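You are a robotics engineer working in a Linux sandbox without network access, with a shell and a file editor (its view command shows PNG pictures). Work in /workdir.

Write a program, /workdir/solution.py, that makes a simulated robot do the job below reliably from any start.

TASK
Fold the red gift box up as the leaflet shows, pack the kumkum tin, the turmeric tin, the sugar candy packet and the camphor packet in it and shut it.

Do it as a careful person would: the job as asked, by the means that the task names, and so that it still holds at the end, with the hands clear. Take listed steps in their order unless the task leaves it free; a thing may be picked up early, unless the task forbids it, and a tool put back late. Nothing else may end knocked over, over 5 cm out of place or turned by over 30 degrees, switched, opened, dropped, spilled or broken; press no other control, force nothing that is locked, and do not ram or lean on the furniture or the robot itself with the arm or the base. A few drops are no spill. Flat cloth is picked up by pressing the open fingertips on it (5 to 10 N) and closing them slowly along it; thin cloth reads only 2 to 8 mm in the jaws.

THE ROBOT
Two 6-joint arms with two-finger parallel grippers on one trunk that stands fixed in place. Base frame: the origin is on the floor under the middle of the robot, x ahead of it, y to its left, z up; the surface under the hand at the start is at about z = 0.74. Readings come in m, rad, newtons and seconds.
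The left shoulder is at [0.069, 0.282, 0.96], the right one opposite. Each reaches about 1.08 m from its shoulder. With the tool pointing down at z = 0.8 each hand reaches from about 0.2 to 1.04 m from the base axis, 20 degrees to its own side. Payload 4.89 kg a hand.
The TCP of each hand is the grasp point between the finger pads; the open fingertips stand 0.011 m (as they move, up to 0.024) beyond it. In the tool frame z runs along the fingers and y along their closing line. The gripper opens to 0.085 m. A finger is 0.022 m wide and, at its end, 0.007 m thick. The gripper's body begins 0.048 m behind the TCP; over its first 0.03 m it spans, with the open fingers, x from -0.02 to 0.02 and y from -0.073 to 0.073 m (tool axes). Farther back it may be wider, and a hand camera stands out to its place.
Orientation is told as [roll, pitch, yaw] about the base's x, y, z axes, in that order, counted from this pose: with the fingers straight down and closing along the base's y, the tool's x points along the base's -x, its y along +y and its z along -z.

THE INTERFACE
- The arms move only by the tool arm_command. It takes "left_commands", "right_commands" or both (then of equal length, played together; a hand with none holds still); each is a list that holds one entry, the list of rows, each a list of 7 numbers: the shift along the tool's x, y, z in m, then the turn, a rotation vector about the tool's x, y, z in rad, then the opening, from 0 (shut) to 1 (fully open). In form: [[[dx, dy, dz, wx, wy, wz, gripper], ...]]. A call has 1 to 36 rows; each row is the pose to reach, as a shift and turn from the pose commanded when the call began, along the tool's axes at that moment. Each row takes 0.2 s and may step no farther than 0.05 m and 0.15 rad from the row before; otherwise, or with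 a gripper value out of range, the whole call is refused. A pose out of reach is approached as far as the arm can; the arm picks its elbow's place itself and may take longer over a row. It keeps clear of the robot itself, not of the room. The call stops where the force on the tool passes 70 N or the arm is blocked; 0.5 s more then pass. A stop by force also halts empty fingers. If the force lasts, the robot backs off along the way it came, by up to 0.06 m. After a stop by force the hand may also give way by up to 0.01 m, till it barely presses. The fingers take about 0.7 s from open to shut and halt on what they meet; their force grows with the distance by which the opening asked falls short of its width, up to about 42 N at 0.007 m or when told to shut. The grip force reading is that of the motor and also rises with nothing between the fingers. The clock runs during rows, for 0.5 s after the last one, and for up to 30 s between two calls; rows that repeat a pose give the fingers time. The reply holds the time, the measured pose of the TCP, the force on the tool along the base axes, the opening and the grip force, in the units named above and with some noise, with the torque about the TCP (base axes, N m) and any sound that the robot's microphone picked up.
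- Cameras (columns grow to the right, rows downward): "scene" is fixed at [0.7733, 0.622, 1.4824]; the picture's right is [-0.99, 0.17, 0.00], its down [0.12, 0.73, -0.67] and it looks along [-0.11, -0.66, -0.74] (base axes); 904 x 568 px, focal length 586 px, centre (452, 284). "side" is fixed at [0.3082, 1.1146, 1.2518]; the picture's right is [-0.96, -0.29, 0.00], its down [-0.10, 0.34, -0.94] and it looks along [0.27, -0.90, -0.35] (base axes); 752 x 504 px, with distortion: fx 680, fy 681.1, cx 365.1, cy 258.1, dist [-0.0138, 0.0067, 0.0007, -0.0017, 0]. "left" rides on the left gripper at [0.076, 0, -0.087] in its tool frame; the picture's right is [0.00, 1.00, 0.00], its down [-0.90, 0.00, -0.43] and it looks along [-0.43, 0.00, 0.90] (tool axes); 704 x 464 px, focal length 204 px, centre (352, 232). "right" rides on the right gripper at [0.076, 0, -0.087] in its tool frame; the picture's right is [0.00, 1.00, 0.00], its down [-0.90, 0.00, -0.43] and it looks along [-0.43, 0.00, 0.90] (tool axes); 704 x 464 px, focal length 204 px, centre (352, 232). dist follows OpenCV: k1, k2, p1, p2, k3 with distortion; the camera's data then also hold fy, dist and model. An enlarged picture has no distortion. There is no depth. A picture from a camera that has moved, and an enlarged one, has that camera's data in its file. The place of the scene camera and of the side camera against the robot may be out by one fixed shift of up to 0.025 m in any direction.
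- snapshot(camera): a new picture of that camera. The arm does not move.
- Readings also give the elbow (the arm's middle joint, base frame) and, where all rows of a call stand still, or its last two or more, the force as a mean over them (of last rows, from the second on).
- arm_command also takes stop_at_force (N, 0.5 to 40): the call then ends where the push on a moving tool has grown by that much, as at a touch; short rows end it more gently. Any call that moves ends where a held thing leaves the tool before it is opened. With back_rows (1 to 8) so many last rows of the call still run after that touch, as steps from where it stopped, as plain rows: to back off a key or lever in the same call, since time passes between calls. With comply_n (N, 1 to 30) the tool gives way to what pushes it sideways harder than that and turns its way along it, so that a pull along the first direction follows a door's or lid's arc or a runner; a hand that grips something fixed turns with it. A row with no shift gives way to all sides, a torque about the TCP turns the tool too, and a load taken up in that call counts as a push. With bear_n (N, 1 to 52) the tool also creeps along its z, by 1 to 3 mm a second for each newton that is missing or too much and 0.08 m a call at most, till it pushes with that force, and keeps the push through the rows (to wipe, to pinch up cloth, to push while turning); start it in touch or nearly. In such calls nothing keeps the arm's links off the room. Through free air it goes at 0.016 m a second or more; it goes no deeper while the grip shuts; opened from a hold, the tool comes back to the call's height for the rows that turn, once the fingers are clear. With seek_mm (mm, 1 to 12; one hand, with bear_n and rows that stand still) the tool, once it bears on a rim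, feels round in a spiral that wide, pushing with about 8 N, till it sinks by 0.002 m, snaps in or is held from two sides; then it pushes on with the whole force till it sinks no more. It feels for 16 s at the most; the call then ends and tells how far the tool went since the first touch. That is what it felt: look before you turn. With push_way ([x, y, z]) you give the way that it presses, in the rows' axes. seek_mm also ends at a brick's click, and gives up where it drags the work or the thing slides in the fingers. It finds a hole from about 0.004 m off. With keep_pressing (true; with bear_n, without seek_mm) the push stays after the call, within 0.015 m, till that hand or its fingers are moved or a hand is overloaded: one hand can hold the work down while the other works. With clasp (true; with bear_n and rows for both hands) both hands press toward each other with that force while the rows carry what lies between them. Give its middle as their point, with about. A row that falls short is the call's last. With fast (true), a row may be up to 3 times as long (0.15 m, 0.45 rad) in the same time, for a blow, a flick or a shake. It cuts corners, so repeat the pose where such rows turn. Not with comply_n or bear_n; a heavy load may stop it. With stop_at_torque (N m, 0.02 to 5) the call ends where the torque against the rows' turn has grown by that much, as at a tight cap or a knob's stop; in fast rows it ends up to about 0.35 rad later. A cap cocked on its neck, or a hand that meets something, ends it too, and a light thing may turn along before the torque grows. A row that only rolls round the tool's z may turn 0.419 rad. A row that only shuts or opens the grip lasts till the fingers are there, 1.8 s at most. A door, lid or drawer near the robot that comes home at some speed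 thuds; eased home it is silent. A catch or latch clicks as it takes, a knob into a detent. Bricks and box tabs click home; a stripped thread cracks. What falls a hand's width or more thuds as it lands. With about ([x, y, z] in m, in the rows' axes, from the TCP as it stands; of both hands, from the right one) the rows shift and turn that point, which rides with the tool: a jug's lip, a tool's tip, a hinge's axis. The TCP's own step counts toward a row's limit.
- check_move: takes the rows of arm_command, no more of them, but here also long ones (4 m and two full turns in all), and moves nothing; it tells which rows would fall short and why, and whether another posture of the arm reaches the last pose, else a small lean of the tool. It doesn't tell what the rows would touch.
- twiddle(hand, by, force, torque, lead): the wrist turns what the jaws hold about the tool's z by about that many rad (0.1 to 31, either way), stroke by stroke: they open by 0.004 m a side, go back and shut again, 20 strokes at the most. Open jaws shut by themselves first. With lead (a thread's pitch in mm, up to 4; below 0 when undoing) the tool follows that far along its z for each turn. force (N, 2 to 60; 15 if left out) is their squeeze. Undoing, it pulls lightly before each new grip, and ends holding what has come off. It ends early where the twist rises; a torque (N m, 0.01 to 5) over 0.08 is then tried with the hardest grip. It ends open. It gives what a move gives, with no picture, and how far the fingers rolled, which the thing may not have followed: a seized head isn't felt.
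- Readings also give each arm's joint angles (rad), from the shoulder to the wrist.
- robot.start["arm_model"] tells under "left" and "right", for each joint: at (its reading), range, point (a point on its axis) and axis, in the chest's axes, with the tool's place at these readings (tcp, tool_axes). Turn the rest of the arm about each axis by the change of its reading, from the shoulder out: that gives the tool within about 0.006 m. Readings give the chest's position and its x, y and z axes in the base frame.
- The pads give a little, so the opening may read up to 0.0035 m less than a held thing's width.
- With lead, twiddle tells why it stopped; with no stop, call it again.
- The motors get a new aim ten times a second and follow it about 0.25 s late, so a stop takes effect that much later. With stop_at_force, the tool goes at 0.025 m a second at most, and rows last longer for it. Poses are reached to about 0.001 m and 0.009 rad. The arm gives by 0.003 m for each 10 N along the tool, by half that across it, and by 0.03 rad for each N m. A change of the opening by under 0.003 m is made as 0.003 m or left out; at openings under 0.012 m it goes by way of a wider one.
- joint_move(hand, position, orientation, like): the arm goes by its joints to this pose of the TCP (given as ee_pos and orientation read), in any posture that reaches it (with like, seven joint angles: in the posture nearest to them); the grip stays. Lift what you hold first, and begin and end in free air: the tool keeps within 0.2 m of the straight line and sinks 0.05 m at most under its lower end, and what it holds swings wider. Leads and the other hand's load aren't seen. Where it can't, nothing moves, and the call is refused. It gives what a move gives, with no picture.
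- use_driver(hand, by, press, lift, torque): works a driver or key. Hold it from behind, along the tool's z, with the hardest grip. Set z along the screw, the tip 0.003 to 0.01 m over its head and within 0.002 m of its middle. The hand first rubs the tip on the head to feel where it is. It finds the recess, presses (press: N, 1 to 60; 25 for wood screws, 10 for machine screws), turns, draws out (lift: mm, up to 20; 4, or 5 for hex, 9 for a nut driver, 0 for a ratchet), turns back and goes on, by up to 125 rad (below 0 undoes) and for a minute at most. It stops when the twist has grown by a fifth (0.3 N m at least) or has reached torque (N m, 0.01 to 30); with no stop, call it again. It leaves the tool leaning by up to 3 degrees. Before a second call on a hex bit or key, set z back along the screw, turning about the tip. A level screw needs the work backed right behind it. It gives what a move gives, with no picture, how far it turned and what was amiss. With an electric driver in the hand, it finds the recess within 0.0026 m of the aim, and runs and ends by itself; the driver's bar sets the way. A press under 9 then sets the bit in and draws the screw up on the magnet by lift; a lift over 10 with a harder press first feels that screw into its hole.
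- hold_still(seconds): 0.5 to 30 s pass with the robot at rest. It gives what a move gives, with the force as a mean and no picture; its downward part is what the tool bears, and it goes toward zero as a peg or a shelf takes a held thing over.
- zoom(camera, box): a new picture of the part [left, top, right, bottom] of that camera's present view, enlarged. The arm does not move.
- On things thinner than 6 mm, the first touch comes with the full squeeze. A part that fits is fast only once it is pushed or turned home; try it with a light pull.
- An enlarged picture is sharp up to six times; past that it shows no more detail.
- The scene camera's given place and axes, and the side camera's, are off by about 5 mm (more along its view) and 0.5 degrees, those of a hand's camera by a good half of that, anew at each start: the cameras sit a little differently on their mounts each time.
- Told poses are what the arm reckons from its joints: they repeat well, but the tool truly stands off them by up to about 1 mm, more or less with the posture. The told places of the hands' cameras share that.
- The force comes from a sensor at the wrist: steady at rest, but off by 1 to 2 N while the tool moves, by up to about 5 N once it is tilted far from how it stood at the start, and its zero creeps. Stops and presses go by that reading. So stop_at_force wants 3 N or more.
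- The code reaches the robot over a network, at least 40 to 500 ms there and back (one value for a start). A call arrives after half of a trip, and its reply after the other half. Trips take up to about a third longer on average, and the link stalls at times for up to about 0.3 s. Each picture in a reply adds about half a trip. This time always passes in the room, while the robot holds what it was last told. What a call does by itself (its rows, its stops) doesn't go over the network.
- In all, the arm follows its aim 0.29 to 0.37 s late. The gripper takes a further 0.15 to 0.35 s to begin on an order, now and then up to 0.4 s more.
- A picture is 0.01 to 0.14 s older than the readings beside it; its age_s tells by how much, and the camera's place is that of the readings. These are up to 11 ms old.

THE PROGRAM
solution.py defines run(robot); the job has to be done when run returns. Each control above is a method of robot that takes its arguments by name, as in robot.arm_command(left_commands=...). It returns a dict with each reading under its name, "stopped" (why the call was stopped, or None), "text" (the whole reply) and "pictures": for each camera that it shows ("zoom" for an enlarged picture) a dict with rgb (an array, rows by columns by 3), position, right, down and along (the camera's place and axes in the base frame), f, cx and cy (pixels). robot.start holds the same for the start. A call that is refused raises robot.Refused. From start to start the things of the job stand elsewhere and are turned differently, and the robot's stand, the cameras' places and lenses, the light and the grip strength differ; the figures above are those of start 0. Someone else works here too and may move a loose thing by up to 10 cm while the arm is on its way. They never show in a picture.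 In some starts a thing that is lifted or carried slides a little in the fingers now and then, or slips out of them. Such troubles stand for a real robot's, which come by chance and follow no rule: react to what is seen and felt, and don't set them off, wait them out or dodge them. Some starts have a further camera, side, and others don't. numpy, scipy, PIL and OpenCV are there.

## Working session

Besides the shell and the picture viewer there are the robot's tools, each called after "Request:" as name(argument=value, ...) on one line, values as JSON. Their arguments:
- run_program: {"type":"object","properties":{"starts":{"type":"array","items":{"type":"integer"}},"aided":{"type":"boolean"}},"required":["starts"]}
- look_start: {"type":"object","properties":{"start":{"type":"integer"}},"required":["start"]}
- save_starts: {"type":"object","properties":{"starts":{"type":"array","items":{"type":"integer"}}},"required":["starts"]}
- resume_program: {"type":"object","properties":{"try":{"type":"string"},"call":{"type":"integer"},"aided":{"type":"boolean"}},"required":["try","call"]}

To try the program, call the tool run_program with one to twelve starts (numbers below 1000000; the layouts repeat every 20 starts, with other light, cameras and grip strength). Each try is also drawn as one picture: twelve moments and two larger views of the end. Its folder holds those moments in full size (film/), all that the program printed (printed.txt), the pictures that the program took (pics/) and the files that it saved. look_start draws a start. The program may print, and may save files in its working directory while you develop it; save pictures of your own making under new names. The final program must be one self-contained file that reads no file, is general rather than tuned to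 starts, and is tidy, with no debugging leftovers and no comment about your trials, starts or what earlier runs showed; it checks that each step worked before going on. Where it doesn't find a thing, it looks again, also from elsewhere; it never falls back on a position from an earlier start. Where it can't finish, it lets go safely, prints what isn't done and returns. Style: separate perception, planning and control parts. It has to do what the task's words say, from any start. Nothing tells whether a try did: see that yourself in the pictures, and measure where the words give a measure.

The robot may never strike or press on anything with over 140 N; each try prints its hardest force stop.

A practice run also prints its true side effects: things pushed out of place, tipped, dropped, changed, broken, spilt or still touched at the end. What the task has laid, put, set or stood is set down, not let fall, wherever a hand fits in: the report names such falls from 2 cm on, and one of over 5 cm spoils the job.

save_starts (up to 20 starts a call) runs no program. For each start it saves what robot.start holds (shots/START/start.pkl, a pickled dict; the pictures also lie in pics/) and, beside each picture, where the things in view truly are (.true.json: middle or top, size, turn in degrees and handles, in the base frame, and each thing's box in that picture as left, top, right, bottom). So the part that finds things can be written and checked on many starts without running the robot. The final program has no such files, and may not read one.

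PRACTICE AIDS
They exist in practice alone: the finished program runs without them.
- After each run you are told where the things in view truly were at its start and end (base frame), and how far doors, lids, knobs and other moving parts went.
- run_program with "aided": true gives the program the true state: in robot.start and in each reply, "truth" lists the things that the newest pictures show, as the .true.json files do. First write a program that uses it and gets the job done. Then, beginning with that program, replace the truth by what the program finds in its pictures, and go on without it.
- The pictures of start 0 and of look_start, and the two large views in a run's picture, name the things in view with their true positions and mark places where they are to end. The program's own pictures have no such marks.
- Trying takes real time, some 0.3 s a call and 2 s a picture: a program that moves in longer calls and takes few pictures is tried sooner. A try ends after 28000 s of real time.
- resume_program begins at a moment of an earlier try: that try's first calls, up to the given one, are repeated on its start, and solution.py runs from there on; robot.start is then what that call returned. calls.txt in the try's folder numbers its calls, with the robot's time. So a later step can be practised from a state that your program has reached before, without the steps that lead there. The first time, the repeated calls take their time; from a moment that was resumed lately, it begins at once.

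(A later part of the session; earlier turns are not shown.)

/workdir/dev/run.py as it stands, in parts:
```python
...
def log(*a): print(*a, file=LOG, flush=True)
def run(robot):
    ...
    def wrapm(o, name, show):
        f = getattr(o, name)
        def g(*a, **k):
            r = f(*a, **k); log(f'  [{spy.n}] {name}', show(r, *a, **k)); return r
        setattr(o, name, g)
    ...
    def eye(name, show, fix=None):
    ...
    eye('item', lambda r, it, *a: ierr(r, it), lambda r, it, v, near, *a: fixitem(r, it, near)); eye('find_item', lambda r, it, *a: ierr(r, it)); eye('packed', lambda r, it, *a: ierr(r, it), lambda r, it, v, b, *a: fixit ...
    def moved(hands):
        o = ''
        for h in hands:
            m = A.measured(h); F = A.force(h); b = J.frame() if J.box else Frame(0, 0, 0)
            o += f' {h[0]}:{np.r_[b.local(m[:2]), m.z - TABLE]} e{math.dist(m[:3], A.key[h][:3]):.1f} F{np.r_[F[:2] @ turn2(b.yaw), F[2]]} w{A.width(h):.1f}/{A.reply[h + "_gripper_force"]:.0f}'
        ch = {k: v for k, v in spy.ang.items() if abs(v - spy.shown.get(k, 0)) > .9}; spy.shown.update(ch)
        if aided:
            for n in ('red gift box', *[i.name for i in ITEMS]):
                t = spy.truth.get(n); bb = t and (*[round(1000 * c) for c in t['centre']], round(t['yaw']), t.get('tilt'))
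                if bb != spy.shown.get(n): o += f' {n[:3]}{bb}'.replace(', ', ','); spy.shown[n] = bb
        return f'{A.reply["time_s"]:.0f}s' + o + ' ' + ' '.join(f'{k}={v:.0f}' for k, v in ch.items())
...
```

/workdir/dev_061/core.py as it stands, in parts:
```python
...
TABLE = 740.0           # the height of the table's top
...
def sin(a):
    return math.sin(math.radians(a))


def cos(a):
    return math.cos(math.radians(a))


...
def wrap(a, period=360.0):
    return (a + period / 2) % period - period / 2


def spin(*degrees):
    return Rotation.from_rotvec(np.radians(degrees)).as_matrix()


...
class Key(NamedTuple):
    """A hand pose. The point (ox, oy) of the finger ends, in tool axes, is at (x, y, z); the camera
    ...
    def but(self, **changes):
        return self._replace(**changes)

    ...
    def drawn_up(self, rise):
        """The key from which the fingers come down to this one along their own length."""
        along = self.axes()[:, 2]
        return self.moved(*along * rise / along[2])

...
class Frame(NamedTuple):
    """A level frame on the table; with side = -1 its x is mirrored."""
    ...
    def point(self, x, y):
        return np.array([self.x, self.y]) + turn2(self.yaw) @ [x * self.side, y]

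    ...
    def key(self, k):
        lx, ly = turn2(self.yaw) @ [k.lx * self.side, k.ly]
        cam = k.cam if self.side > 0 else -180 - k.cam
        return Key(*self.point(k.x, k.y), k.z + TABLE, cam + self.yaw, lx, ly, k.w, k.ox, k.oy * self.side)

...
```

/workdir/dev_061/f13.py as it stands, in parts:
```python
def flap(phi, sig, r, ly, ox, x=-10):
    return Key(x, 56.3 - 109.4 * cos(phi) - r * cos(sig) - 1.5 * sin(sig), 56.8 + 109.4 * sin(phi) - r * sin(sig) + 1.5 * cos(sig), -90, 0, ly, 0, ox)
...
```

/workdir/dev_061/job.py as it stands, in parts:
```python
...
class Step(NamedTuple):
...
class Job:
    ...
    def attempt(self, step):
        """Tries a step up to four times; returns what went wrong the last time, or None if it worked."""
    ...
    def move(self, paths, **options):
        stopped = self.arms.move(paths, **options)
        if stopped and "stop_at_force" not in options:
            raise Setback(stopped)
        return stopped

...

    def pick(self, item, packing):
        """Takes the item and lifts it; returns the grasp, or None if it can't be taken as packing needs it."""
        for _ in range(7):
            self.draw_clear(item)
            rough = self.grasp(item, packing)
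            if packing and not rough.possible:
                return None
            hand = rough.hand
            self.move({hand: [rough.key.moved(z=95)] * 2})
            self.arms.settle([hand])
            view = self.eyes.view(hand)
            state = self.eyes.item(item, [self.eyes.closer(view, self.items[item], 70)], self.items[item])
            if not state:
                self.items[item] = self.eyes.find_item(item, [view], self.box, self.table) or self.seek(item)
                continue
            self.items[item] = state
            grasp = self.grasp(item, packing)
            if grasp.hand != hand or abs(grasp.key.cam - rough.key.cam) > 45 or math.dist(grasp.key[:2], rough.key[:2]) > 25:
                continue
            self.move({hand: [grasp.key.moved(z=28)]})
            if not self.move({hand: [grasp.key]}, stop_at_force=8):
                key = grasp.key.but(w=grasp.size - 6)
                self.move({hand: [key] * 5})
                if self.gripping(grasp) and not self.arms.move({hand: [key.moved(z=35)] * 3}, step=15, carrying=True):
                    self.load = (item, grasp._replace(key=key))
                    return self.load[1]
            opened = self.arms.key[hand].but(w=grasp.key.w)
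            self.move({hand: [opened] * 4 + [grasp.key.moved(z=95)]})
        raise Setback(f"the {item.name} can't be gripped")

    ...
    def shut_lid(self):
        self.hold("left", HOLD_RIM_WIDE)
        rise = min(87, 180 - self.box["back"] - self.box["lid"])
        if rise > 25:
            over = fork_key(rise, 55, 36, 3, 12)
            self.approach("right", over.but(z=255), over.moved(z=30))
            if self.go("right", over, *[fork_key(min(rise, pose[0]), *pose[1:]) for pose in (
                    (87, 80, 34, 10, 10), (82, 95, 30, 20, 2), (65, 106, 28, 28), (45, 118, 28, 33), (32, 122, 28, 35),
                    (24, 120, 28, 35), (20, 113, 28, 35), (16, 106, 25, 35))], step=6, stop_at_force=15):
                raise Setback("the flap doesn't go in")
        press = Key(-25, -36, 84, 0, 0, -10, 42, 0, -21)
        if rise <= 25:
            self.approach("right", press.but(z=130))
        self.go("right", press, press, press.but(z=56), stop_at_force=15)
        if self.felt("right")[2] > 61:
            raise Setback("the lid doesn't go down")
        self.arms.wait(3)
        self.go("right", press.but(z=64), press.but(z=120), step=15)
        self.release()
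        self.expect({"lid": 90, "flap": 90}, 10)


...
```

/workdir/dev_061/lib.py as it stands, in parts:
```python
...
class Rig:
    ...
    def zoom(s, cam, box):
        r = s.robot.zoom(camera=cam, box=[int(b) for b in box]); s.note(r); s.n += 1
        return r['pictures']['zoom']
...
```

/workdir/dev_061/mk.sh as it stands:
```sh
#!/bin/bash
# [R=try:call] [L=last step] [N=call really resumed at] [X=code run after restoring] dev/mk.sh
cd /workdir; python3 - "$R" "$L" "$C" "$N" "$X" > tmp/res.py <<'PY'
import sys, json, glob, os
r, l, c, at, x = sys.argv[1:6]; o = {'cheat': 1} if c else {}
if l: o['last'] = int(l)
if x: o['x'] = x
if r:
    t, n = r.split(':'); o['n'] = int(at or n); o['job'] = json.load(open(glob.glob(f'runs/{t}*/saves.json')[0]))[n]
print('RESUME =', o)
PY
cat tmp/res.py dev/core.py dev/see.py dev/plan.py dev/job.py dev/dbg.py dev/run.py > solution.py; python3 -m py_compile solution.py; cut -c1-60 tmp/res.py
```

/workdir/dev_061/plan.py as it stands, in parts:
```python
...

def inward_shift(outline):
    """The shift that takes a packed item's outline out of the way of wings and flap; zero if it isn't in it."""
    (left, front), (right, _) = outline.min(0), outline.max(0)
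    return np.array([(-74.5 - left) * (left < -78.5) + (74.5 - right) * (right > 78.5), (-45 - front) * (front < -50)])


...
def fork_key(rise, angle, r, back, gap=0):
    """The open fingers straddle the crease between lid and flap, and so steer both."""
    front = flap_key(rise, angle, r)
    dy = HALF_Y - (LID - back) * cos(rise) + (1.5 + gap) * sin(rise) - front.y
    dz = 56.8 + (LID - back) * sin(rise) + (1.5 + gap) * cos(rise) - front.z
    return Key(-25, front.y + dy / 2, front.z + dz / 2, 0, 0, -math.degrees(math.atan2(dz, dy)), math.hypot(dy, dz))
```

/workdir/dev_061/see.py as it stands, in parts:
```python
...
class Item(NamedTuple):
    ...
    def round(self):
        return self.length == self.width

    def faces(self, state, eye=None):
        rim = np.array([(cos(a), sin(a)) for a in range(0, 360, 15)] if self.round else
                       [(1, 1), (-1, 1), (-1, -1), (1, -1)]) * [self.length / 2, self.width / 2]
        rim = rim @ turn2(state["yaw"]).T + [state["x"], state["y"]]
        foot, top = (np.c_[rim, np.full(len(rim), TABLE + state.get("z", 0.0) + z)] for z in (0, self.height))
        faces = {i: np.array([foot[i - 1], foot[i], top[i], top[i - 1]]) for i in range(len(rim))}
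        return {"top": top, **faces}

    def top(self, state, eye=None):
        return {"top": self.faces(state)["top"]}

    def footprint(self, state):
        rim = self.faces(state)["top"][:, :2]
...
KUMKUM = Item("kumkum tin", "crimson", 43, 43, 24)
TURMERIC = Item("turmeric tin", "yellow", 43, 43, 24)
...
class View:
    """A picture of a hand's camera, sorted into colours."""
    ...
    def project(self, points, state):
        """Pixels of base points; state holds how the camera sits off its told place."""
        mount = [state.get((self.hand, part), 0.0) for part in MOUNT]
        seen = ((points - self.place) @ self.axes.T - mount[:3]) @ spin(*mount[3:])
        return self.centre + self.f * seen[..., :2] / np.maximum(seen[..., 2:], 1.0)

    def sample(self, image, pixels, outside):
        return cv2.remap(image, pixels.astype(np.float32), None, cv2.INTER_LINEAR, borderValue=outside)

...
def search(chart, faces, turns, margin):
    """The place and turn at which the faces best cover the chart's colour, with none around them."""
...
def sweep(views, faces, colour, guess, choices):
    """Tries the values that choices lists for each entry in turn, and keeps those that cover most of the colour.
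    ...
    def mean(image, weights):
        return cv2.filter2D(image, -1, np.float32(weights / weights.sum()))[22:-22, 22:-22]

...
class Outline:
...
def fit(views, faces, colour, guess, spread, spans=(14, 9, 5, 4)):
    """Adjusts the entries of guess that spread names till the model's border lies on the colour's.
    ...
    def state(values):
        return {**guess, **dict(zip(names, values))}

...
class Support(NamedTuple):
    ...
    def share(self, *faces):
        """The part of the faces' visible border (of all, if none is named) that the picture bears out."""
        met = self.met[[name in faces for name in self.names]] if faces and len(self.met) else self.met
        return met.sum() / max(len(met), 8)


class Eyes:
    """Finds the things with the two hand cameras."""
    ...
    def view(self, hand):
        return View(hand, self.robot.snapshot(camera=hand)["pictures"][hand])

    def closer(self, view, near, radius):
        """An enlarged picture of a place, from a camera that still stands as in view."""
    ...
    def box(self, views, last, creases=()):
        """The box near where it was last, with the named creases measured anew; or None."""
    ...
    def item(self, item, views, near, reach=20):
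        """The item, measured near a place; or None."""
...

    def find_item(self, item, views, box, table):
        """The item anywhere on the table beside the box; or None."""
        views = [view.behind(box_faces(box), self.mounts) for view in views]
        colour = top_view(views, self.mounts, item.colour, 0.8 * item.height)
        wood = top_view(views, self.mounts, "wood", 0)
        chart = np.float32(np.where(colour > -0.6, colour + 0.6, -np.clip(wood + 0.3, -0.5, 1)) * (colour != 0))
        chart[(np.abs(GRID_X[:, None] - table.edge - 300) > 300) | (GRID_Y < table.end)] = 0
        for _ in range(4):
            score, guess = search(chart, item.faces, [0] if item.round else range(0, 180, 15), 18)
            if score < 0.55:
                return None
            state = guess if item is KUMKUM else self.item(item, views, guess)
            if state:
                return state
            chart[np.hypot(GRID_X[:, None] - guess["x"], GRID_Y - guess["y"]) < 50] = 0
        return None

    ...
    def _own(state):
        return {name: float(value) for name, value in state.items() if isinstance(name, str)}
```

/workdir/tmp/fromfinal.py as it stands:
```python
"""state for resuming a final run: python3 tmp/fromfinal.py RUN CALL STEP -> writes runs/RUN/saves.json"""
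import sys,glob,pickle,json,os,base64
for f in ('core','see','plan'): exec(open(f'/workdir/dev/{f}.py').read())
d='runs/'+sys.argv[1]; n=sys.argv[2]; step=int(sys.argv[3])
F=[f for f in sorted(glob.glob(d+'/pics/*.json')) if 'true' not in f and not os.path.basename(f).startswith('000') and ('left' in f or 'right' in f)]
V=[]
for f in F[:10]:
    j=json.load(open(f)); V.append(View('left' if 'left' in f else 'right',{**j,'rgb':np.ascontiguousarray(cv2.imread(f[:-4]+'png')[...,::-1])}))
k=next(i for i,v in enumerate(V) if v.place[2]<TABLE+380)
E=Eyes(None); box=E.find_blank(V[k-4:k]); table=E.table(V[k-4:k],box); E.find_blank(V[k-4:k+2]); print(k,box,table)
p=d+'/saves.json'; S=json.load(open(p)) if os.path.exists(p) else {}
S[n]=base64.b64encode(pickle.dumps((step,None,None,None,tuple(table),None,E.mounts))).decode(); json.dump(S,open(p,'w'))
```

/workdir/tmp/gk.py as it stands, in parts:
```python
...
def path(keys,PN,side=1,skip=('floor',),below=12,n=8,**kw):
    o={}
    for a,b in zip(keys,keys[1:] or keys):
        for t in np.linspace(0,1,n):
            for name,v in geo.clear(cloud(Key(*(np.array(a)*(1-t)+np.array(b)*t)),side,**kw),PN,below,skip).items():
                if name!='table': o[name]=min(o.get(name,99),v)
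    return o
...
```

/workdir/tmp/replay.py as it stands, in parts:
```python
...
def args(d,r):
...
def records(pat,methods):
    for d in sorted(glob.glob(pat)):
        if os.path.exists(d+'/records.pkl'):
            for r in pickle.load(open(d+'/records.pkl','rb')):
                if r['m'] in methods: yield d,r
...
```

```bash
cd /workdir; cut -c1-170 runs/065_start75/log.txt | sed 's/ red([^)]*)//; s/ \(tur\|kum\|sug\|cam\)([^)]*)//g' | tail -38
```

```text
  [367] box 0.00 r err [-1.4 -1.2] -0.5 f=90(90) b=89(90) lid=2(2) (0.0s)
  [368] move 599s l:[-86.8  -7.8  69.4] e0.5 F[0.4 0.1 1.1] w70.5/0 
  [369] move 601s l:[-86.5  -7.   59.8] e7.4 F[ 1.3 -1.  19.6] w71.6/7 
  [370] move 602s r:[200.1 -45.6 170. ] e0.6 F[-0.   0.6 -0.3] w0.0/18 
  [371] box 0.00 r err [-1.  -1.6] -0.4 lid=2(2) f=90(90) b=89(90) (0.1s)
--- -6 88.8
  [372] move 607s r:[-24.7  46.8 204.9] e1.1 F[ 1.  -0.7 -2.1] w41.6/0 
  [373] move 609s r:[-25.4  39.1 164.6] e0.9 F[ 0.7 -0.3  1.3] w42.4/1 tuck=73 lid=7
  [374] move 610s r:[-25.4  29.8 154.4] e1.6 F[ 1.7 -0.5  2.6] w40.0/1 tuck=86 lid=10
  [375] move 615s r:[200.5 -44.6 259.1] e1.1 F[-0.2 -0.2 -0.1] w0.0/18 tuck=47 lid=2 b=91
  [376] move 616s r:[200.1 -43.6 169.3] e1.6 F[ 0.3  1.  -1. ] w0.0/18 
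  [377] box 0.00 r err [-0.8 -1.6] -0.4 lid=3(2) f=91(90) b=89(91) (0.1s)
--- 6 87.7
  [378] move 620s r:[-25.2  44.8 203.8] e0.4 F[ 1.6 -0.3 -2.1] w42.4/0 
  [379] move 623s r:[-25.2  38.9 165.3] e1.5 F[ 1.1 -0.3  2.2] w42.9/1 tuck=65 lid=6
  [380] move 624s r:[-24.9  28.9 155.1] e2.3 F[ 1.6 -1.1  4.8] w39.2/3 tuck=88 lid=10
  [381] move 628s r:[199.8 -45.7 260.1] e0.8 F[ 0.4 -0.  -0.6] w0.0/17 tuck=48 lid=1
  [382] move 630s r:[200.1 -45.5 169.9] e0.5 F[ 0.4  0.7 -1. ] w0.0/18 
  [383] box 0.00 r err [-1.1 -1.4] -0.3 lid=4(1) f=91(90) b=89(91) (0.1s)
--- -3 87.89999999999999
  [384] move 634s r:[-24.5  46.  204.8] e1.2 F[ 0.7 -0.8 -1.2] w42.4/0 
  [385] move 636s r:[-25.2  39.6 164.7] e0.9 F[ 1.3 -0.9  1.6] w42.9/2 tuck=71 lid=6
  [386] move 638s r:[-25.3  29.4 154. ] e1.2 F[ 1.4 -1.7  3.3] w38.1/1 tuck=88 lid=10
  [387] move 643s r:[199.6 -44.5 258.9] e1.3 F[ 0.2  0.8 -0.6] w0.0/16 tuck=49 lid=2
  [388] move 644s r:[199.6 -44.7 169.2] e0.9 F[ 0.1  0.8 -1. ] w0.0/15 
  [389] box 0.00 r err [-0.6 -1.4] -0.5 lid=5(2) f=91(90) b=89(91) (0.1s)
--- 3 87.8
  [390] move 648s r:[-25.1  45.7 203.8] e0.5 F[ 0.9 -0.6 -2.1] w42.4/0 
  [391] move 650s r:[-24.5  39.3 164.9] e1.1 F[ 0.1 -0.7  1.5] w42.9/1 tuck=70 lid=6
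  [392] move 652s r:[-24.7  28.7 155. ] e2.3 F[ 1.3 -1.3  3.4] w38.3/2 tuck=88 lid=9
  [393] move 657s r:[200.7 -45.2 260.1] e0.7 F[ 0.   0.2 -1. ] w0.0/16 tuck=50 lid=1
  [394] move 658s r:[200.5 -45.2 169.9] e0.6 F[ 0.3  0.8 -0.8] w0.0/16 
  [395] box 0.00 r err [-1.9 -2.3] -0.3 lid=6(1) f=91(90) b=88(91) (0.1s)
--- 0 87.89999999999999
  [396] move 662s r:[-25.3  45.7 203.5] e0.6 F[ 1.2 -0.4 -1.8] w42.1/0 
  [397] move 664s r:[-24.8  38.7 165.3] e1.5 F[ 0.3 -0.2  0.5] w42.4/1 tuck=71 lid=6
  [398] move 666s r:[-25.1  28.5 154.2] e1.7 F[ 1.3 -1.3  3.1] w38.1/2 tuck=89 lid=9
  [399] move 671s r:[199.8 -45.2 260.7] e0.7 F[-0.1  0.5 -0.5] w0.0/17 tuck=50 lid=1
```

```bash
cd /workdir; python3 - <<'EOF'
import glob,re,numpy as np
out={'z280':[], 'expect':[], 'hold':[]}
for f in sorted(glob.glob('runs/0[56]*/log.txt')):
    t=open(f).read()
    if '== 17' not in t and 'shut the lid' not in t: continue
    m=re.search(r'== \d+ fold the flap(.*?)== \d+ shut the lid(.*)',t,re.S)
    if not m: continue
    def err(l):
        b=re.search(r' b=(-?\d+)\((-?\d+)\)',l); d=re.search(r'lid=(-?\d+)\((-?\d+)\)',l); e=re.search(r'err \[\s*(\S+)\s+(\S+)\s*\]',l)
        if not(b and d and e): return None
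        tk=re.search(r'tuck=(-?\d+)\((-?\d+)\)',l)
        de=int(b[1])+int(d[1])-int(b[2])-int(d[2]); return (round(float(e[2])-1.9*(int(d[1])-int(d[2]))-2.9*(int(b[1])-int(b[2])),1),180-int(b[2])-int(d[2]))+((int(tk[2]),) if tk else ())
    L=[l for l in m[1].split('\n') if '] box' in l]; H=[l for l in m[2].split('\n') if '] box' in l]
    if len(L)>=3: out['z280'].append(err(L[-2])); out['expect'].append(err(L[-1]))
    if H: out['hold'].append(err(H[0]))
for k,v in out.items(): print(k,[x for x in v if x])
EOF
```

```text
z280 [(-1.8, 92), (0.4, 92), (-2.2, 92), (0.6, 91), (1.3, 91), (-1.5, 92), (-1.4, 92), (-4.1, 92), (-3.3, 92), (0.0, 91), (-0.2, 92), (-1.0, 91), (-2.7, 92), (-2.7, 92), (-0.7, 91), (-0.4, 92), (-2.2, 92), (-0.2, 91), (-3.1, 92), (-1.2, 92), (-1.4, 92), (0.4, 92), (-0.2, 92)]
expect [(3.8, 88, 47), (2.8, 88, 48), (3.9, 88, 48), (4.3, 88, 46), (0.4, 89, 47), (3.5, 88, 47), (3.9, 88, 47), (-0.4, 88, 48), (1.6, 88, 47), (2.3, 88, 47), (1.0, 89, 48), (0.8, 89, 47), (3.8, 88, 48), (2.7, 88, 48), (1.7, 89, 48), (2.0, 88, 47), (4.3, 88, 47), (3.2, 88, 47), (3.5, 88, 48), (1.9, 88, 47), (3.1, 88, 48), (0.7, 89, 48), (0.7, 88, 47)]
hold [(3.7, 88), (6.3, 88), (5.2, 88), (0.9, 88), (-2.0, 89), (3.2, 88), (3.6, 88), (2.8, 88), (4.7, 88), (4.5, 88), (1.0, 89), (0.5, 89), (3.3, 88), (2.3, 88), (4.6, 89), (4.7, 88), (3.4, 88), (3.0, 88), (3.4, 88), (2.4, 88), (1.2, 88), (1.7, 89), (3.6, 88)]
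```

```bash
cd /workdir; python3 - <<'EOF'
p='dev/job.py'; s=open(p).read()
s=s.replace("""        rise = min(87, 180 - self.box["back"] - self.box["lid"])
        if rise > 25:
            over = fork_key(rise, 55, 36, 3, 12)""","""        rise = 180 - self.box["back"] - self.box["lid"]
        if rise > 25:
            over = fork_key(rise, 55, 31, 3, 10)""").replace("(87, 80, 34, 10, 10)","(87, 80, 31, 10, 6)")
open(p,'w').write(s)
EOF
awk '$1>=290 && $1<=400{printf "%s:%s ", $1, substr($4,1,2)}' runs/062_start73/calls.txt; ls runs/062_start73/pics | grep png | tail -75 | tr '\n' ' '
```

```text
290:sn 291:zo 292:zo 293:ar 294:sn 295:zo 296:ar 297:ar 298:ar 299:ar 300:ar 301:ar 302:ar 303:ar 304:ar 305:ar 306:sn 307:sn 308:ar 309:sn 310:sn 311:zo 312:zo 313:ar 314:sn 315:sn 316:ar 317:sn 318:zo 319:ar 320:ar 321:ar 322:ar 323:ar 324:sn 325:zo 326:ar 327:sn 328:sn 329:ar 330:sn 331:zo 332:ar 333:ar 334:ar 335:ar 336:ar 337:sn 338:zo 339:ar 340:sn 341:sn 342:ar 343:sn 344:sn 345:ar 346:sn 347:sn 348:ar 349:sn 350:zo 351:ar 352:sn 353:sn 354:ar 355:sn 356:sn 357:ar 358:sn 359:zo 360:ar 361:sn 362:sn 363:ar 364:sn 365:sn 366:ar 367:sn 368:zo 369:ar 370:sn 371:sn 372:ar 373:sn 374:sn 375:ar 376:sn 377:sn 378:ar 379:ar 380:ar 381:ar 382:ar 383:sn 384:sn 385:ar 386:sn 387:zo 388:ar 389:sn 390:sn 391:ar 392:sn 393:sn 394:ar 395:sn 396:sn 397:ar 398:sn 399:zo 400:ar 447_right.png 449_left.png 450_zoom.png 452_left.png 453_right.png 455_left.png 456_right.png 458_left.png 459_zoom.png 461_left.png 462_right.png 464_left.png 465_right.png 467_left.png 468_right.png 470_left.png 471_zoom.png 474_left.png 475_right.png 477_left.png 478_zoom.png 480_left.png 481_right.png 483_left.png 484_right.png 486_left.png 487_right.png 489_left.png 490_zoom.png 492_left.png 493_right.png 495_left.png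 496_right.png 498_left.png 499_right.png 501_left.png 502_zoom.png 505_left.png 506_right.png 508_left.png 509_right.png 515_left.png 516_right.png 518_left.png 519_zoom.png 521_left.png 522_right.png 524_left.png 525_right.png 527_left.png 528_zoom.png 530_left.png 531_right.png 533_left.png 534_zoom.png 537_left.png 538_right.png 540_left.png 541_right.png 543_left.png 544_right.png 546_left.png 547_zoom.png 549_left.png 550_right.png 552_left.png 553_right.png 555_left.png 556_zoom.png 558_left.png 559_right.png 561_left.png 562_right.png 564_left.png 565_right.png 
```

View /workdir/runs/062_start73/film.png

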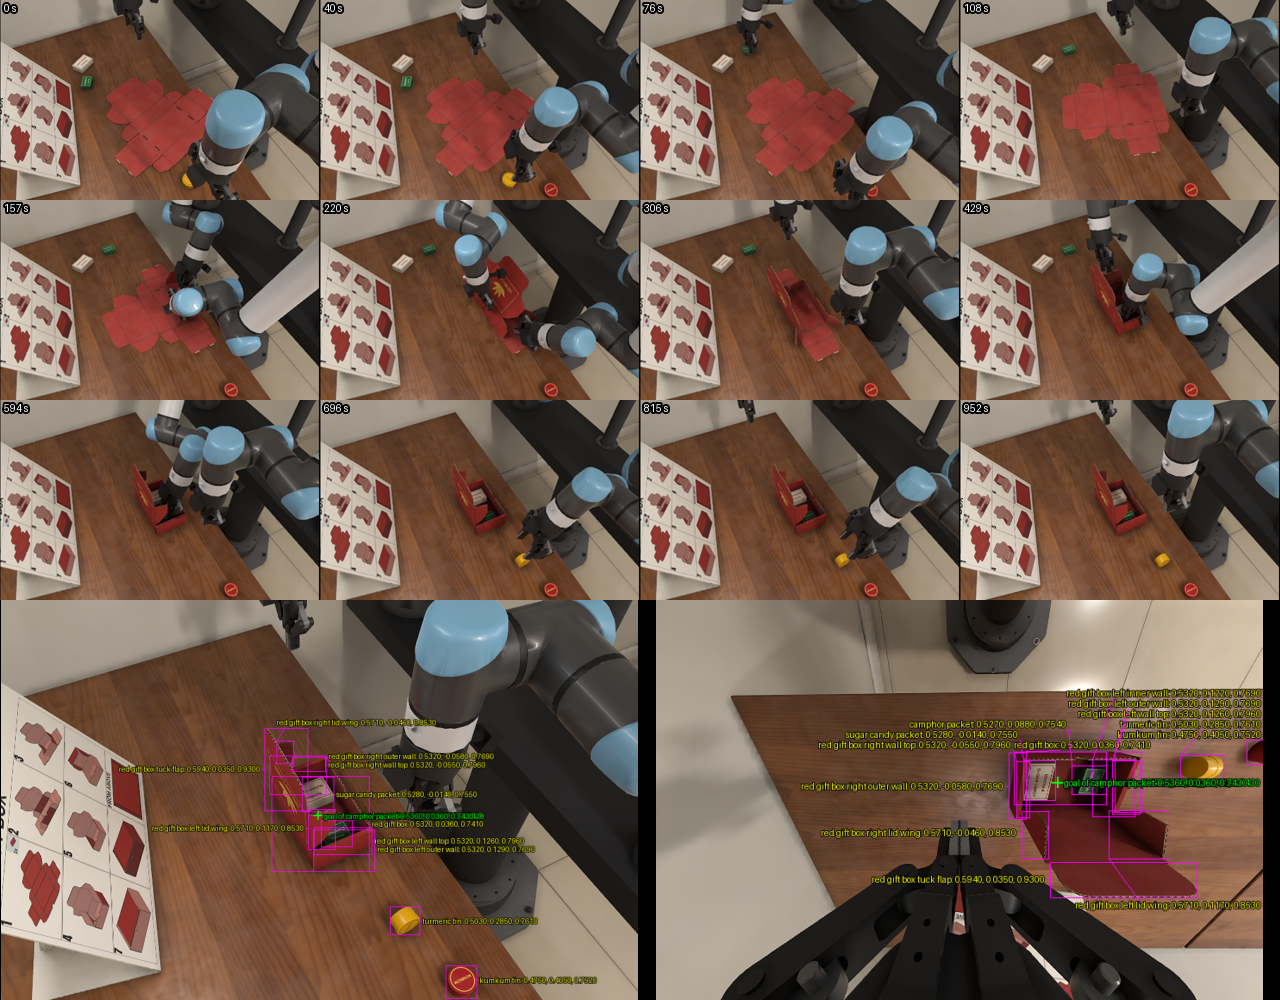

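```bash
cd /workdir; python3 - <<'EOF'
import cv2,glob,numpy as np,json
F=sorted(glob.glob('runs/062_start73/pics/*zoom.png'))
F=[f for f in F if 320<int(f.split('/')[-1][:3])<420]
print([f.split('/')[-1][:3] for f in F])
ims=[cv2.resize(cv2.imread(f),(300,260)) for f in F][:12]
for im,f in zip(ims,F): cv2.putText(im,f.split('/')[-1][:3],(4,20),0,.7,(255,255,255),2)
while len(ims)%4: ims.append(ims[0]*0)
cv2.imwrite('tmp/ov.png',np.vstack([np.hstack(ims[i:i+4]) for i in range(0,len(ims),4)]))
EOF
python3 -c "
import json;d=json.load(open('/workdir/shots/0/pics/000_scene.true.json')) if 0 else None"; ls shots | head -3; ls shots/0 shots/0/pics; python3 -c "
import json,glob
for t in json.load(open(glob.glob('/workdir/shots/0/pics/*scene*true.json')[0])):
    if 'tin' in t['name'] or 'packet' in t['name']: print(t)"
```

```text
['323', '324', '338', '339', '342', '358', '359', '366', '373', '379', '387', '399', '408', '418']
0
1
10
shots/0:
pics
start.pkl

shots/0/pics:
000_left.json
000_left.png
000_left.true.json
000_right.json
000_right.png
000_right.true.json
000_scene.json
000_scene.png
000_scene.true.json
000_side.json
000_side.png
000_side.true.jsonTraceback (most recent call last):
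  File "<string>", line 4, in <module>
    if 'tin' in t['name'] or 'packet' in t['name']: print(t)
                ~^^^^^^^^
TypeError: string indices must be integers, not 'str'
```

View /workdir/tmp/ov.png

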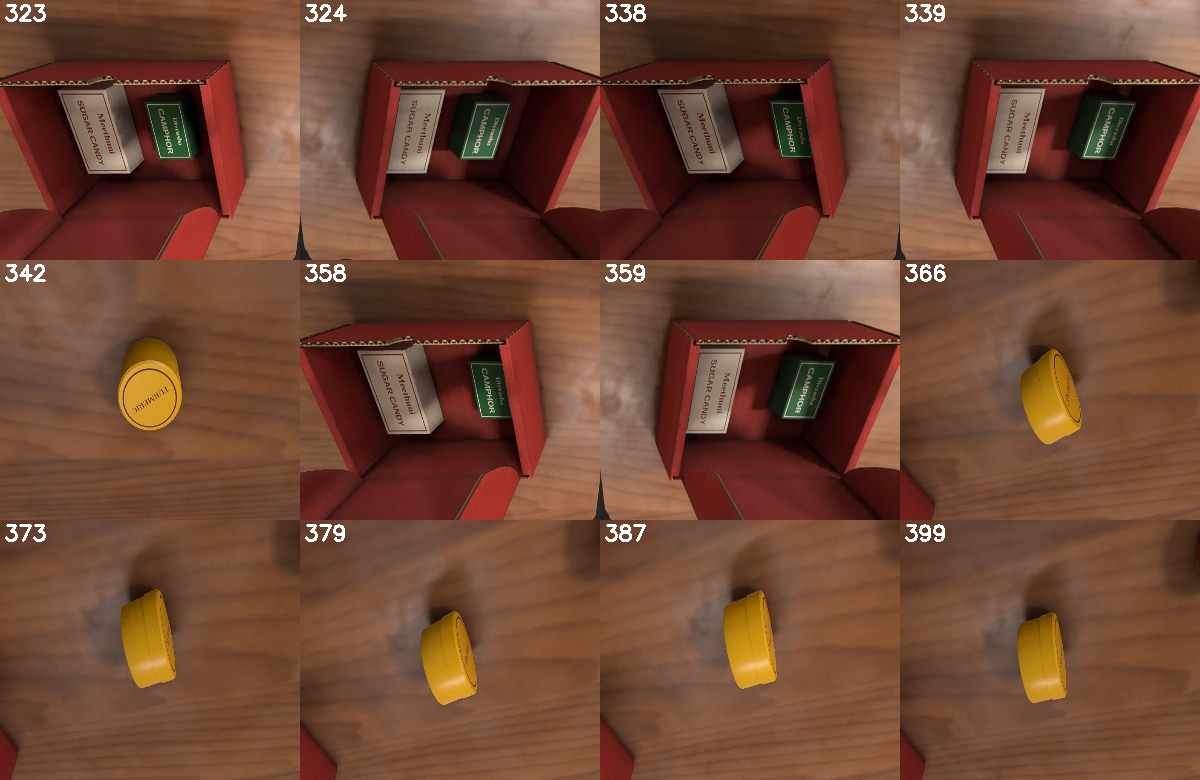

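```bash
cd /workdir; python3 - <<'EOF'
p='dev/see.py'; s=open(p).read()
old=s[s.index("    def faces(self, state, eye=None):\n        rim = np.array([(cos(a)"):s.index("    def top(self, state, eye=None):")]
new='''    def faces(self, state, eye=None):
        """A tin may be lying on its side; then its top faces the way of its yaw."""
        rim = np.array([(cos(a), sin(a)) for a in range(0, 360, 15)] if self.round else
                       [(1, 1), (-1, 1), (-1, -1), (1, -1)]) * [self.length / 2, self.width / 2]
        tilt, height = (90, self.length) if state.get("lying") else (0, self.height)
        axes = spin(0, 0, state["yaw"]) @ spin(0, tilt, 0)
        middle = np.array([state["x"], state["y"], TABLE + state.get("z", 0.0) + height / 2])
        foot, top = (middle + rim @ axes[:, :2].T + end * self.height / 2 * axes[:, 2] for end in (-1, 1))
        faces = {i: np.array([foot[i - 1], foot[i], top[i], top[i - 1]]) for i in range(len(rim))}
        return {"top": top, "foot": foot, **faces}

'''
s=s.replace(old,new)
s=s.replace('''    def find_item(self, item, views, box, table):''','''    def lying(self, tin, views, near):
        """The tin, if it lies on its side near a place; or None."""
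        place = [(name, near[name] + np.arange(-24, 25, 4)) for name in "xy"]
        fits = []
        for lying, turns in ((0, []), (1, [("yaw", np.arange(0, 180, 15))])):
            guess = sweep(views, tin.faces, tin.colour, {**self.mounts, **near, "lying": lying}, 2 * (place + turns))
            fits.append(fit(views, tin.faces, tin.colour, guess, {"x": 8, "y": 8, "yaw": 8}, spans=(9, 5, 4, 3)))
        (_, standing), (state, support) = fits
        self.shares = standing.share(), support.share()
        return self._own(state) if support.share() > max(0.6, standing.share() + 0.15) else None

    def find_item(self, item, views, box, table):''')
open(p,'w').write(s)
EOF
cat > tmp/ly.py <<'EOF'
import sys; sys.path.insert(0,'/workdir/tmp')
from replay import *
import base64
def one(d,r):
    a=args(d,r); E=Eyes(None); E.mounts=r['mounts']; t=time.time(); o=E.lying(*a[:3]); return a[0].name[:3],E.shares,bool(o),time.time()-t,d,r['n']
if __name__=='__main__':
    from multiprocessing import Pool; cv2.setNumThreads(1)
    d='runs/062_start73'; M=pickle.loads(base64.b64decode(list(json.load(open(d+'/saves.json')).values())[0]))[-1]
    for n in (366,373,379,387,399):
        j=json.load(open(f'{d}/pics/{n}_zoom.json')); v=View('left',{**j,'rgb':np.ascontiguousarray(cv2.imread(f'{d}/pics/{n}_zoom.png')[...,::-1])})
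        E=Eyes(None); E.mounts=M; print(n,E.lying(TURMERIC,[v],{'x':510,'y':280,'yaw':0}),E.shares)
    R=[(d,r) for d,r in records('runs/05[0-9]*',['item']) if 'tin' in r['a'][0][1]]
    with Pool(2) as p: res=p.starmap(one,R[::2])
    for nm in ('tur','kum'):
        x=np.array([r[1] for r in res if r[0]==nm]); print(nm,len(x),'standing',np.quantile(x[:,0],[0,.1,.5]).round(2).tolist(),'lying',np.quantile(x[:,1],[.5,.9,1]).round(2).tolist(),'diff',np.quantile(x[:,1]-x[:,0],[.5,.9,1]).round(2).tolist())
    print([r for r in res if r[2]], np.mean([r[3] for r in res]))
EOF
python3 tmp/fromfinal.py 062_start73 307 13; python3 tmp/ly.py
```

```text
4 {'x': 539.6813841901172, 'y': 117.75235930684573, 'yaw': 198.90479006365467} Table(edge=376.3988725737562, end=-564.0)
366 {'x': 509.29932667199216, 'y': 289.0609662150771, 'yaw': 106.30569971659816, 'lying': 1.0} (np.float64(0.42162162162162165), np.float64(0.975))
373 {'x': 505.80928229968305, 'y': 286.10874304642715, 'yaw': 97.84525032112487, 'lying': 1.0} (np.float64(0.26842105263157895), np.float64(0.9567567567567568))
379 {'x': 506.0955700697156, 'y': 285.82352685217086, 'yaw': 98.53143377491195, 'lying': 1.0} (np.float64(0.391812865497076), np.float64(0.9808917197452229))
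387 {'x': 503.9000997724442, 'y': 283.78904546102575, 'yaw': 91.60487501924726, 'lying': 1.0} (np.float64(0.35638297872340424), np.float64(0.9497206703910615))
399 {'x': 503.96821364788366, 'y': 283.55912694134446, 'yaw': 91.88626200248673, 'lying': 1.0} (np.float64(0.366120218579235), np.float64(0.9931506849315068))
tur 26 standing [0.0, 0.69, 0.88] lying [0.6, 0.64, 0.69] diff [-0.29, -0.11, 0.06]
kum 34 standing [0.77, 0.82, 0.9] lying [0.58, 0.61, 0.66] diff [-0.34, -0.23, -0.21]
[] 0.15934632619222006
```

```bash
cd /workdir; python3 - <<'EOF'
p='dev/see.py'; s=open(p).read()
s=s.replace('''        self.shares = standing.share(), support.share()
        return self._own(state) if support.share() > max(0.6, standing.share() + 0.15) else None
''','''        return self._own(state) if support.share() > max(0.65, standing.share() + 0.15) else None

    def print_on(self, tin, view, near):
        """How much the colour varies on that end of a lying tin which its yaw points to."""
        state, _ = fit([view], tin.faces, tin.colour, {**self.mounts, **near}, {"x": 8, "y": 8, "yaw": 8}, spans=(9, 5, 4, 3))
        rim = tin.top(state)["top"]
        disc = np.linspace(rim.mean(0), rim, 20)[:18]
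        return view.sample(view.ratios[0], view.project(disc, state), 0).std()
''')
open(p,'w').write(s)
p='dev/job.py'; s=open(p).read()
s=s.replace('''    def pick(self, item, packing):''','''    def stand_up(self, tin, state, hand):
        """Tells the lid of a lying tin by its print, and tips the tin over onto its foot."""
        prints = {}
        for yaw in (state["yaw"], state["yaw"] + 180):
            end = Frame(state["x"], state["y"], yaw)
            self.move({hand: [self.arms.key[hand].but(z=TABLE + 230)] + [viewing_key(end.point(170, 0), 230)] * 3})
            prints[end] = self.eyes.print_on(tin, self.eyes.closer(self.eyes.view(hand), state, 50), {**state, "yaw": yaw})
        lid = max(prints, key=prints.get)
        over, *stroke = tipping_keys(lid)
        self.move({hand: [over.but(z=TABLE + 230), over, over]})
        self.move({hand: stroke}, stop_at_force=10)
        self.move({hand: [self.arms.key[hand].moved(z=70)]})
        self.items[tin] = dict(zip("xy", lid.point(-34, 0)), yaw=0.0)

    def pick(self, item, packing):''')
s=s.replace('''            state = self.eyes.item(item, [self.eyes.closer(view, self.items[item], 70)], self.items[item])
            if not state:''','''            close = [self.eyes.closer(view, self.items[item], 70)]
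            if item.round and (state := self.eyes.lying(item, close, self.items[item])):
                self.stand_up(item, state, hand)
                continue
            state = self.eyes.item(item, close, self.items[item])
            if not state:''')
open(p,'w').write(s)
p='dev/plan.py'; s=open(p).read()
s=s.replace('''def inward_shift(outline):''','''def viewing_key(place, height):
    """The key (base frame) that puts the camera over a place."""
    return Key(place[0] + 76, place[1], TABLE + height, -180)


def tipping_keys(lid):
    """A rising finger pushes on the upper part of a lying tin's lid, which faces along that frame's x."""
    return [Key(*lid.point(x, 0), TABLE + z, wrap(lid.yaw + 90, 180) - 180) for x, z in ((27, 65), (27, 33), (19, 33), (-9, 46))]


def inward_shift(outline):''')
open(p,'w').write(s)
p='dev/run.py'; s=open(p).read()
s=s.replace("    def moved(hands):","    eye('lying', lambda r, it, *a: f'{r}'); wrapm(E, 'print_on', lambda r, it, v, n: f'{n[\"yaw\"]:.0f} {r:.4f}')\n    def moved(hands):")
open(p,'w').write(s)
EOF
cat > tmp/x1.py <<'EOF'
J.items[KUMKUM]={'x':475.,'y':405.,'yaw':0.}; J.items[TURMERIC]={'x':515.,'y':295.,'yaw':0.}; J.lost.add(TURMERIC)
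J.attempt(Step('t',partial(J.pack,TURMERIC)))
k=Key(475,405,TABLE+13,-180,-45,0,60); k=Key(475,405,TABLE+13,-90,0,40,60); k=k.moved(*k.axes()[:,2]*6)
J.move({'left':[k.moved(z=95)]*2+[k.drawn_up(50),k]}); J.move({'left':[k.but(w=36)]*6}); k=k.but(w=36)
J.move({'left':[k.moved(z=60),k.moved(x=40,y=-60,z=60).but(ly=-45)]})
k=A.key['left'].but(z=TABLE+19); J.move({'left':[k]},stop_at_force=5); k=A.key['left'].but(w=55); J.move({'left':[k]*5+[k.drawn_up(70),k.drawn_up(70).but(z=TABLE+200,ly=0,cam=-180)]})
J.lost.add(KUMKUM)
J.attempt(Step('t',partial(J.pack,KUMKUM)))
EOF
R=062_start73:307 L=0 X="$(cat tmp/x1.py)" dev/mk.sh
```

```text
RESUME = {'last': 0, 'x': "J.items[KUMKUM]={'x':475.,'y':405
```

Request:
resume_program(try="062_start73", call=307, aided=true)

```text
start 73: the program ran to its end; ended at 1213 s after 328 calls; force stops 0; side effects: none; picture: runs/066_start73/film.png
truly, at the start (base frame, m): red gift box middle [0.538, 0.118, 0.741], turned -161.0 degrees; kumkum tin middle [0.475, 0.274, 0.752], turned -17.0 degrees; red gift box inside top [0.539, 0.114, 0.743], turned -161.0 degrees; turmeric tin middle [0.572, 0.322, 0.752], turned -70.0 degrees; sugar candy packet middle [0.722, -0.313, 0.752], turned 34.0 degrees; camphor packet middle [0.738, -0.204, 0.751], turned 64.0 degrees; red gift box tuck flap middle [0.618, -0.113, 0.741], turned to -0.0 degrees (shut 90.0, open 0.0); red gift box right lid wing middle [0.497, -0.074, 0.741], turned to 0.0 degrees (shut 90.0, open 0.0); red gift box lid middle [0.593, -0.039, 0.741], turned to -0.0 degrees (shut 90.0, open 0.0); red gift box right back ear middle [0.457, 0.002, 0.741], turned to 0.0 degrees (shut 90.0, open 0.0); red gift box left front ear middle [0.619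, 0.234, 0.741], turned to -0.0 degrees (shut 90.0, open 0.0); red gift box back wall middle [0.566, 0.039, 0.741], turned to -0.0 degrees (shut 90.0, open 0.0); red gift box left lid wing middle [0.689, -0.007, 0.741], turned to 0.0 degrees (shut 90.0, open 0.0); red gift box front wall middle [0.511, 0.197, 0.741], turned to 0.0 degrees (shut 90.0, open 0.0); red gift box right outer wall middle [0.424, 0.079, 0.741], turned to -0.0 degrees (shut 90.0, open 0.0); red gift box left wall top middle [0.682, 0.168, 0.741], turned to 0.0 degrees (shut 90.0, open 0.0)
truly, at the end (base frame, m): red gift box middle [0.532, 0.035, 0.741], turned -90.0 degrees; kumkum tin middle [0.51, 0.041, 0.755], turned 0.0 degrees; red gift box inside top [0.536, 0.035, 0.743], turned -90.0 degrees; turmeric tin middle [0.557, 0.04, 0.755], turned -63.0 degrees; sugar candy packet middle [0.528, -0.018, 0.755], turned 0.0 degrees; camphor packet middle [0.527, 0.092, 0.754], turned 3.0 degrees; red gift box left lid wing middle [0.571, 0.117, 0.853], turned to 91.3 degrees (shut 90.0, open 0.0); red gift box right lid wing middle [0.571, -0.046, 0.853], turned to 90.5 degrees (shut 90.0, open 0.0); red gift box left wall top middle [0.532, 0.126, 0.796], turned to 91.5 degrees (shut 90.0, open 0.0); red gift box right wall top middle [0.532, -0.055, 0.796], turned to 90.8 degrees (shut 90.0, open 0.0); red gift box left front ear middle [0.501, 0.126, 0.767], turned to 89.5 degrees (shut 90.0, open 0.0); red gift box right front ear middle [0.501, -0.055, 0.767], turned to 89.5 degrees (shut 90.0, open 0.0); red gift box left outer wall middle [0.532, 0.129, 0.769], turned to 89.5 degrees (shut 90.0, open 0.0); red gift box right outer wall middle [0.532, -0.058, 0.769], turned to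 89.5 degrees (shut 90.0, open 0.0); red gift box left inner wall middle [0.532, 0.122, 0.769], turned to 87.7 degrees (shut 90.0, open 0.0); red gift box right inner wall middle [0.532, -0.051, 0.769], turned to 88.5 degrees (shut 90.0, open 0.0)
truly, parts that move: red gift box tuck flap turns from 90 (shut) to 0 (open) degrees: -0 at the start, -0 to 3.6 on the way, 0.7 at the end; red gift box right lid wing turns from 90 (shut) to 0 (open) degrees: 0 at the start, 0 to 157.1 on the way, 90.5 at the end; red gift box lid turns from 90 (shut) to 0 (open) degrees: -0 at the start, -10.4 to 13.3 on the way, -1.3 at the end; red gift box right back ear turns from 90 (shut) to 0 (open) degrees: 0 at the start, -64.4 to 156.7 on the way, 89.5 at the end; red gift box left front ear turns from 90 (shut) to 0 (open) degrees: -0 at the start, -72.6 to 155.6 on the way, 89.5 at the end; red gift box back wall turns from 90 (shut) to 0 (open) degrees: -0 at the start, -0.1 to 158.2 on the way, 89.4 at the end; red gift box left lid wing turns from 90 (shut) to 0 (open) degrees: 0 at the start, 0 to 158.2 on the way, 91.3 at the end; red gift box front wall turns from 90 (shut) to 0 (open) degrees: 0 at the start, -0.4 to 159.1 on the way, 90.5 at the end
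Trying to t: the turmeric tin isn't seen.
Trying to t: the kumkum tin can't be gripped.
Trying to t: the kumkum tin can't be gripped.
DONE {'tuck': 0.7, 'lid': -1.3} [('sug', [53, -4], 15, 0), ('cam', [-57, -5], 14, 0), ('kum', [-6, -22], 15, 0), ('tur', [-5, 25], 15, 0)]
```

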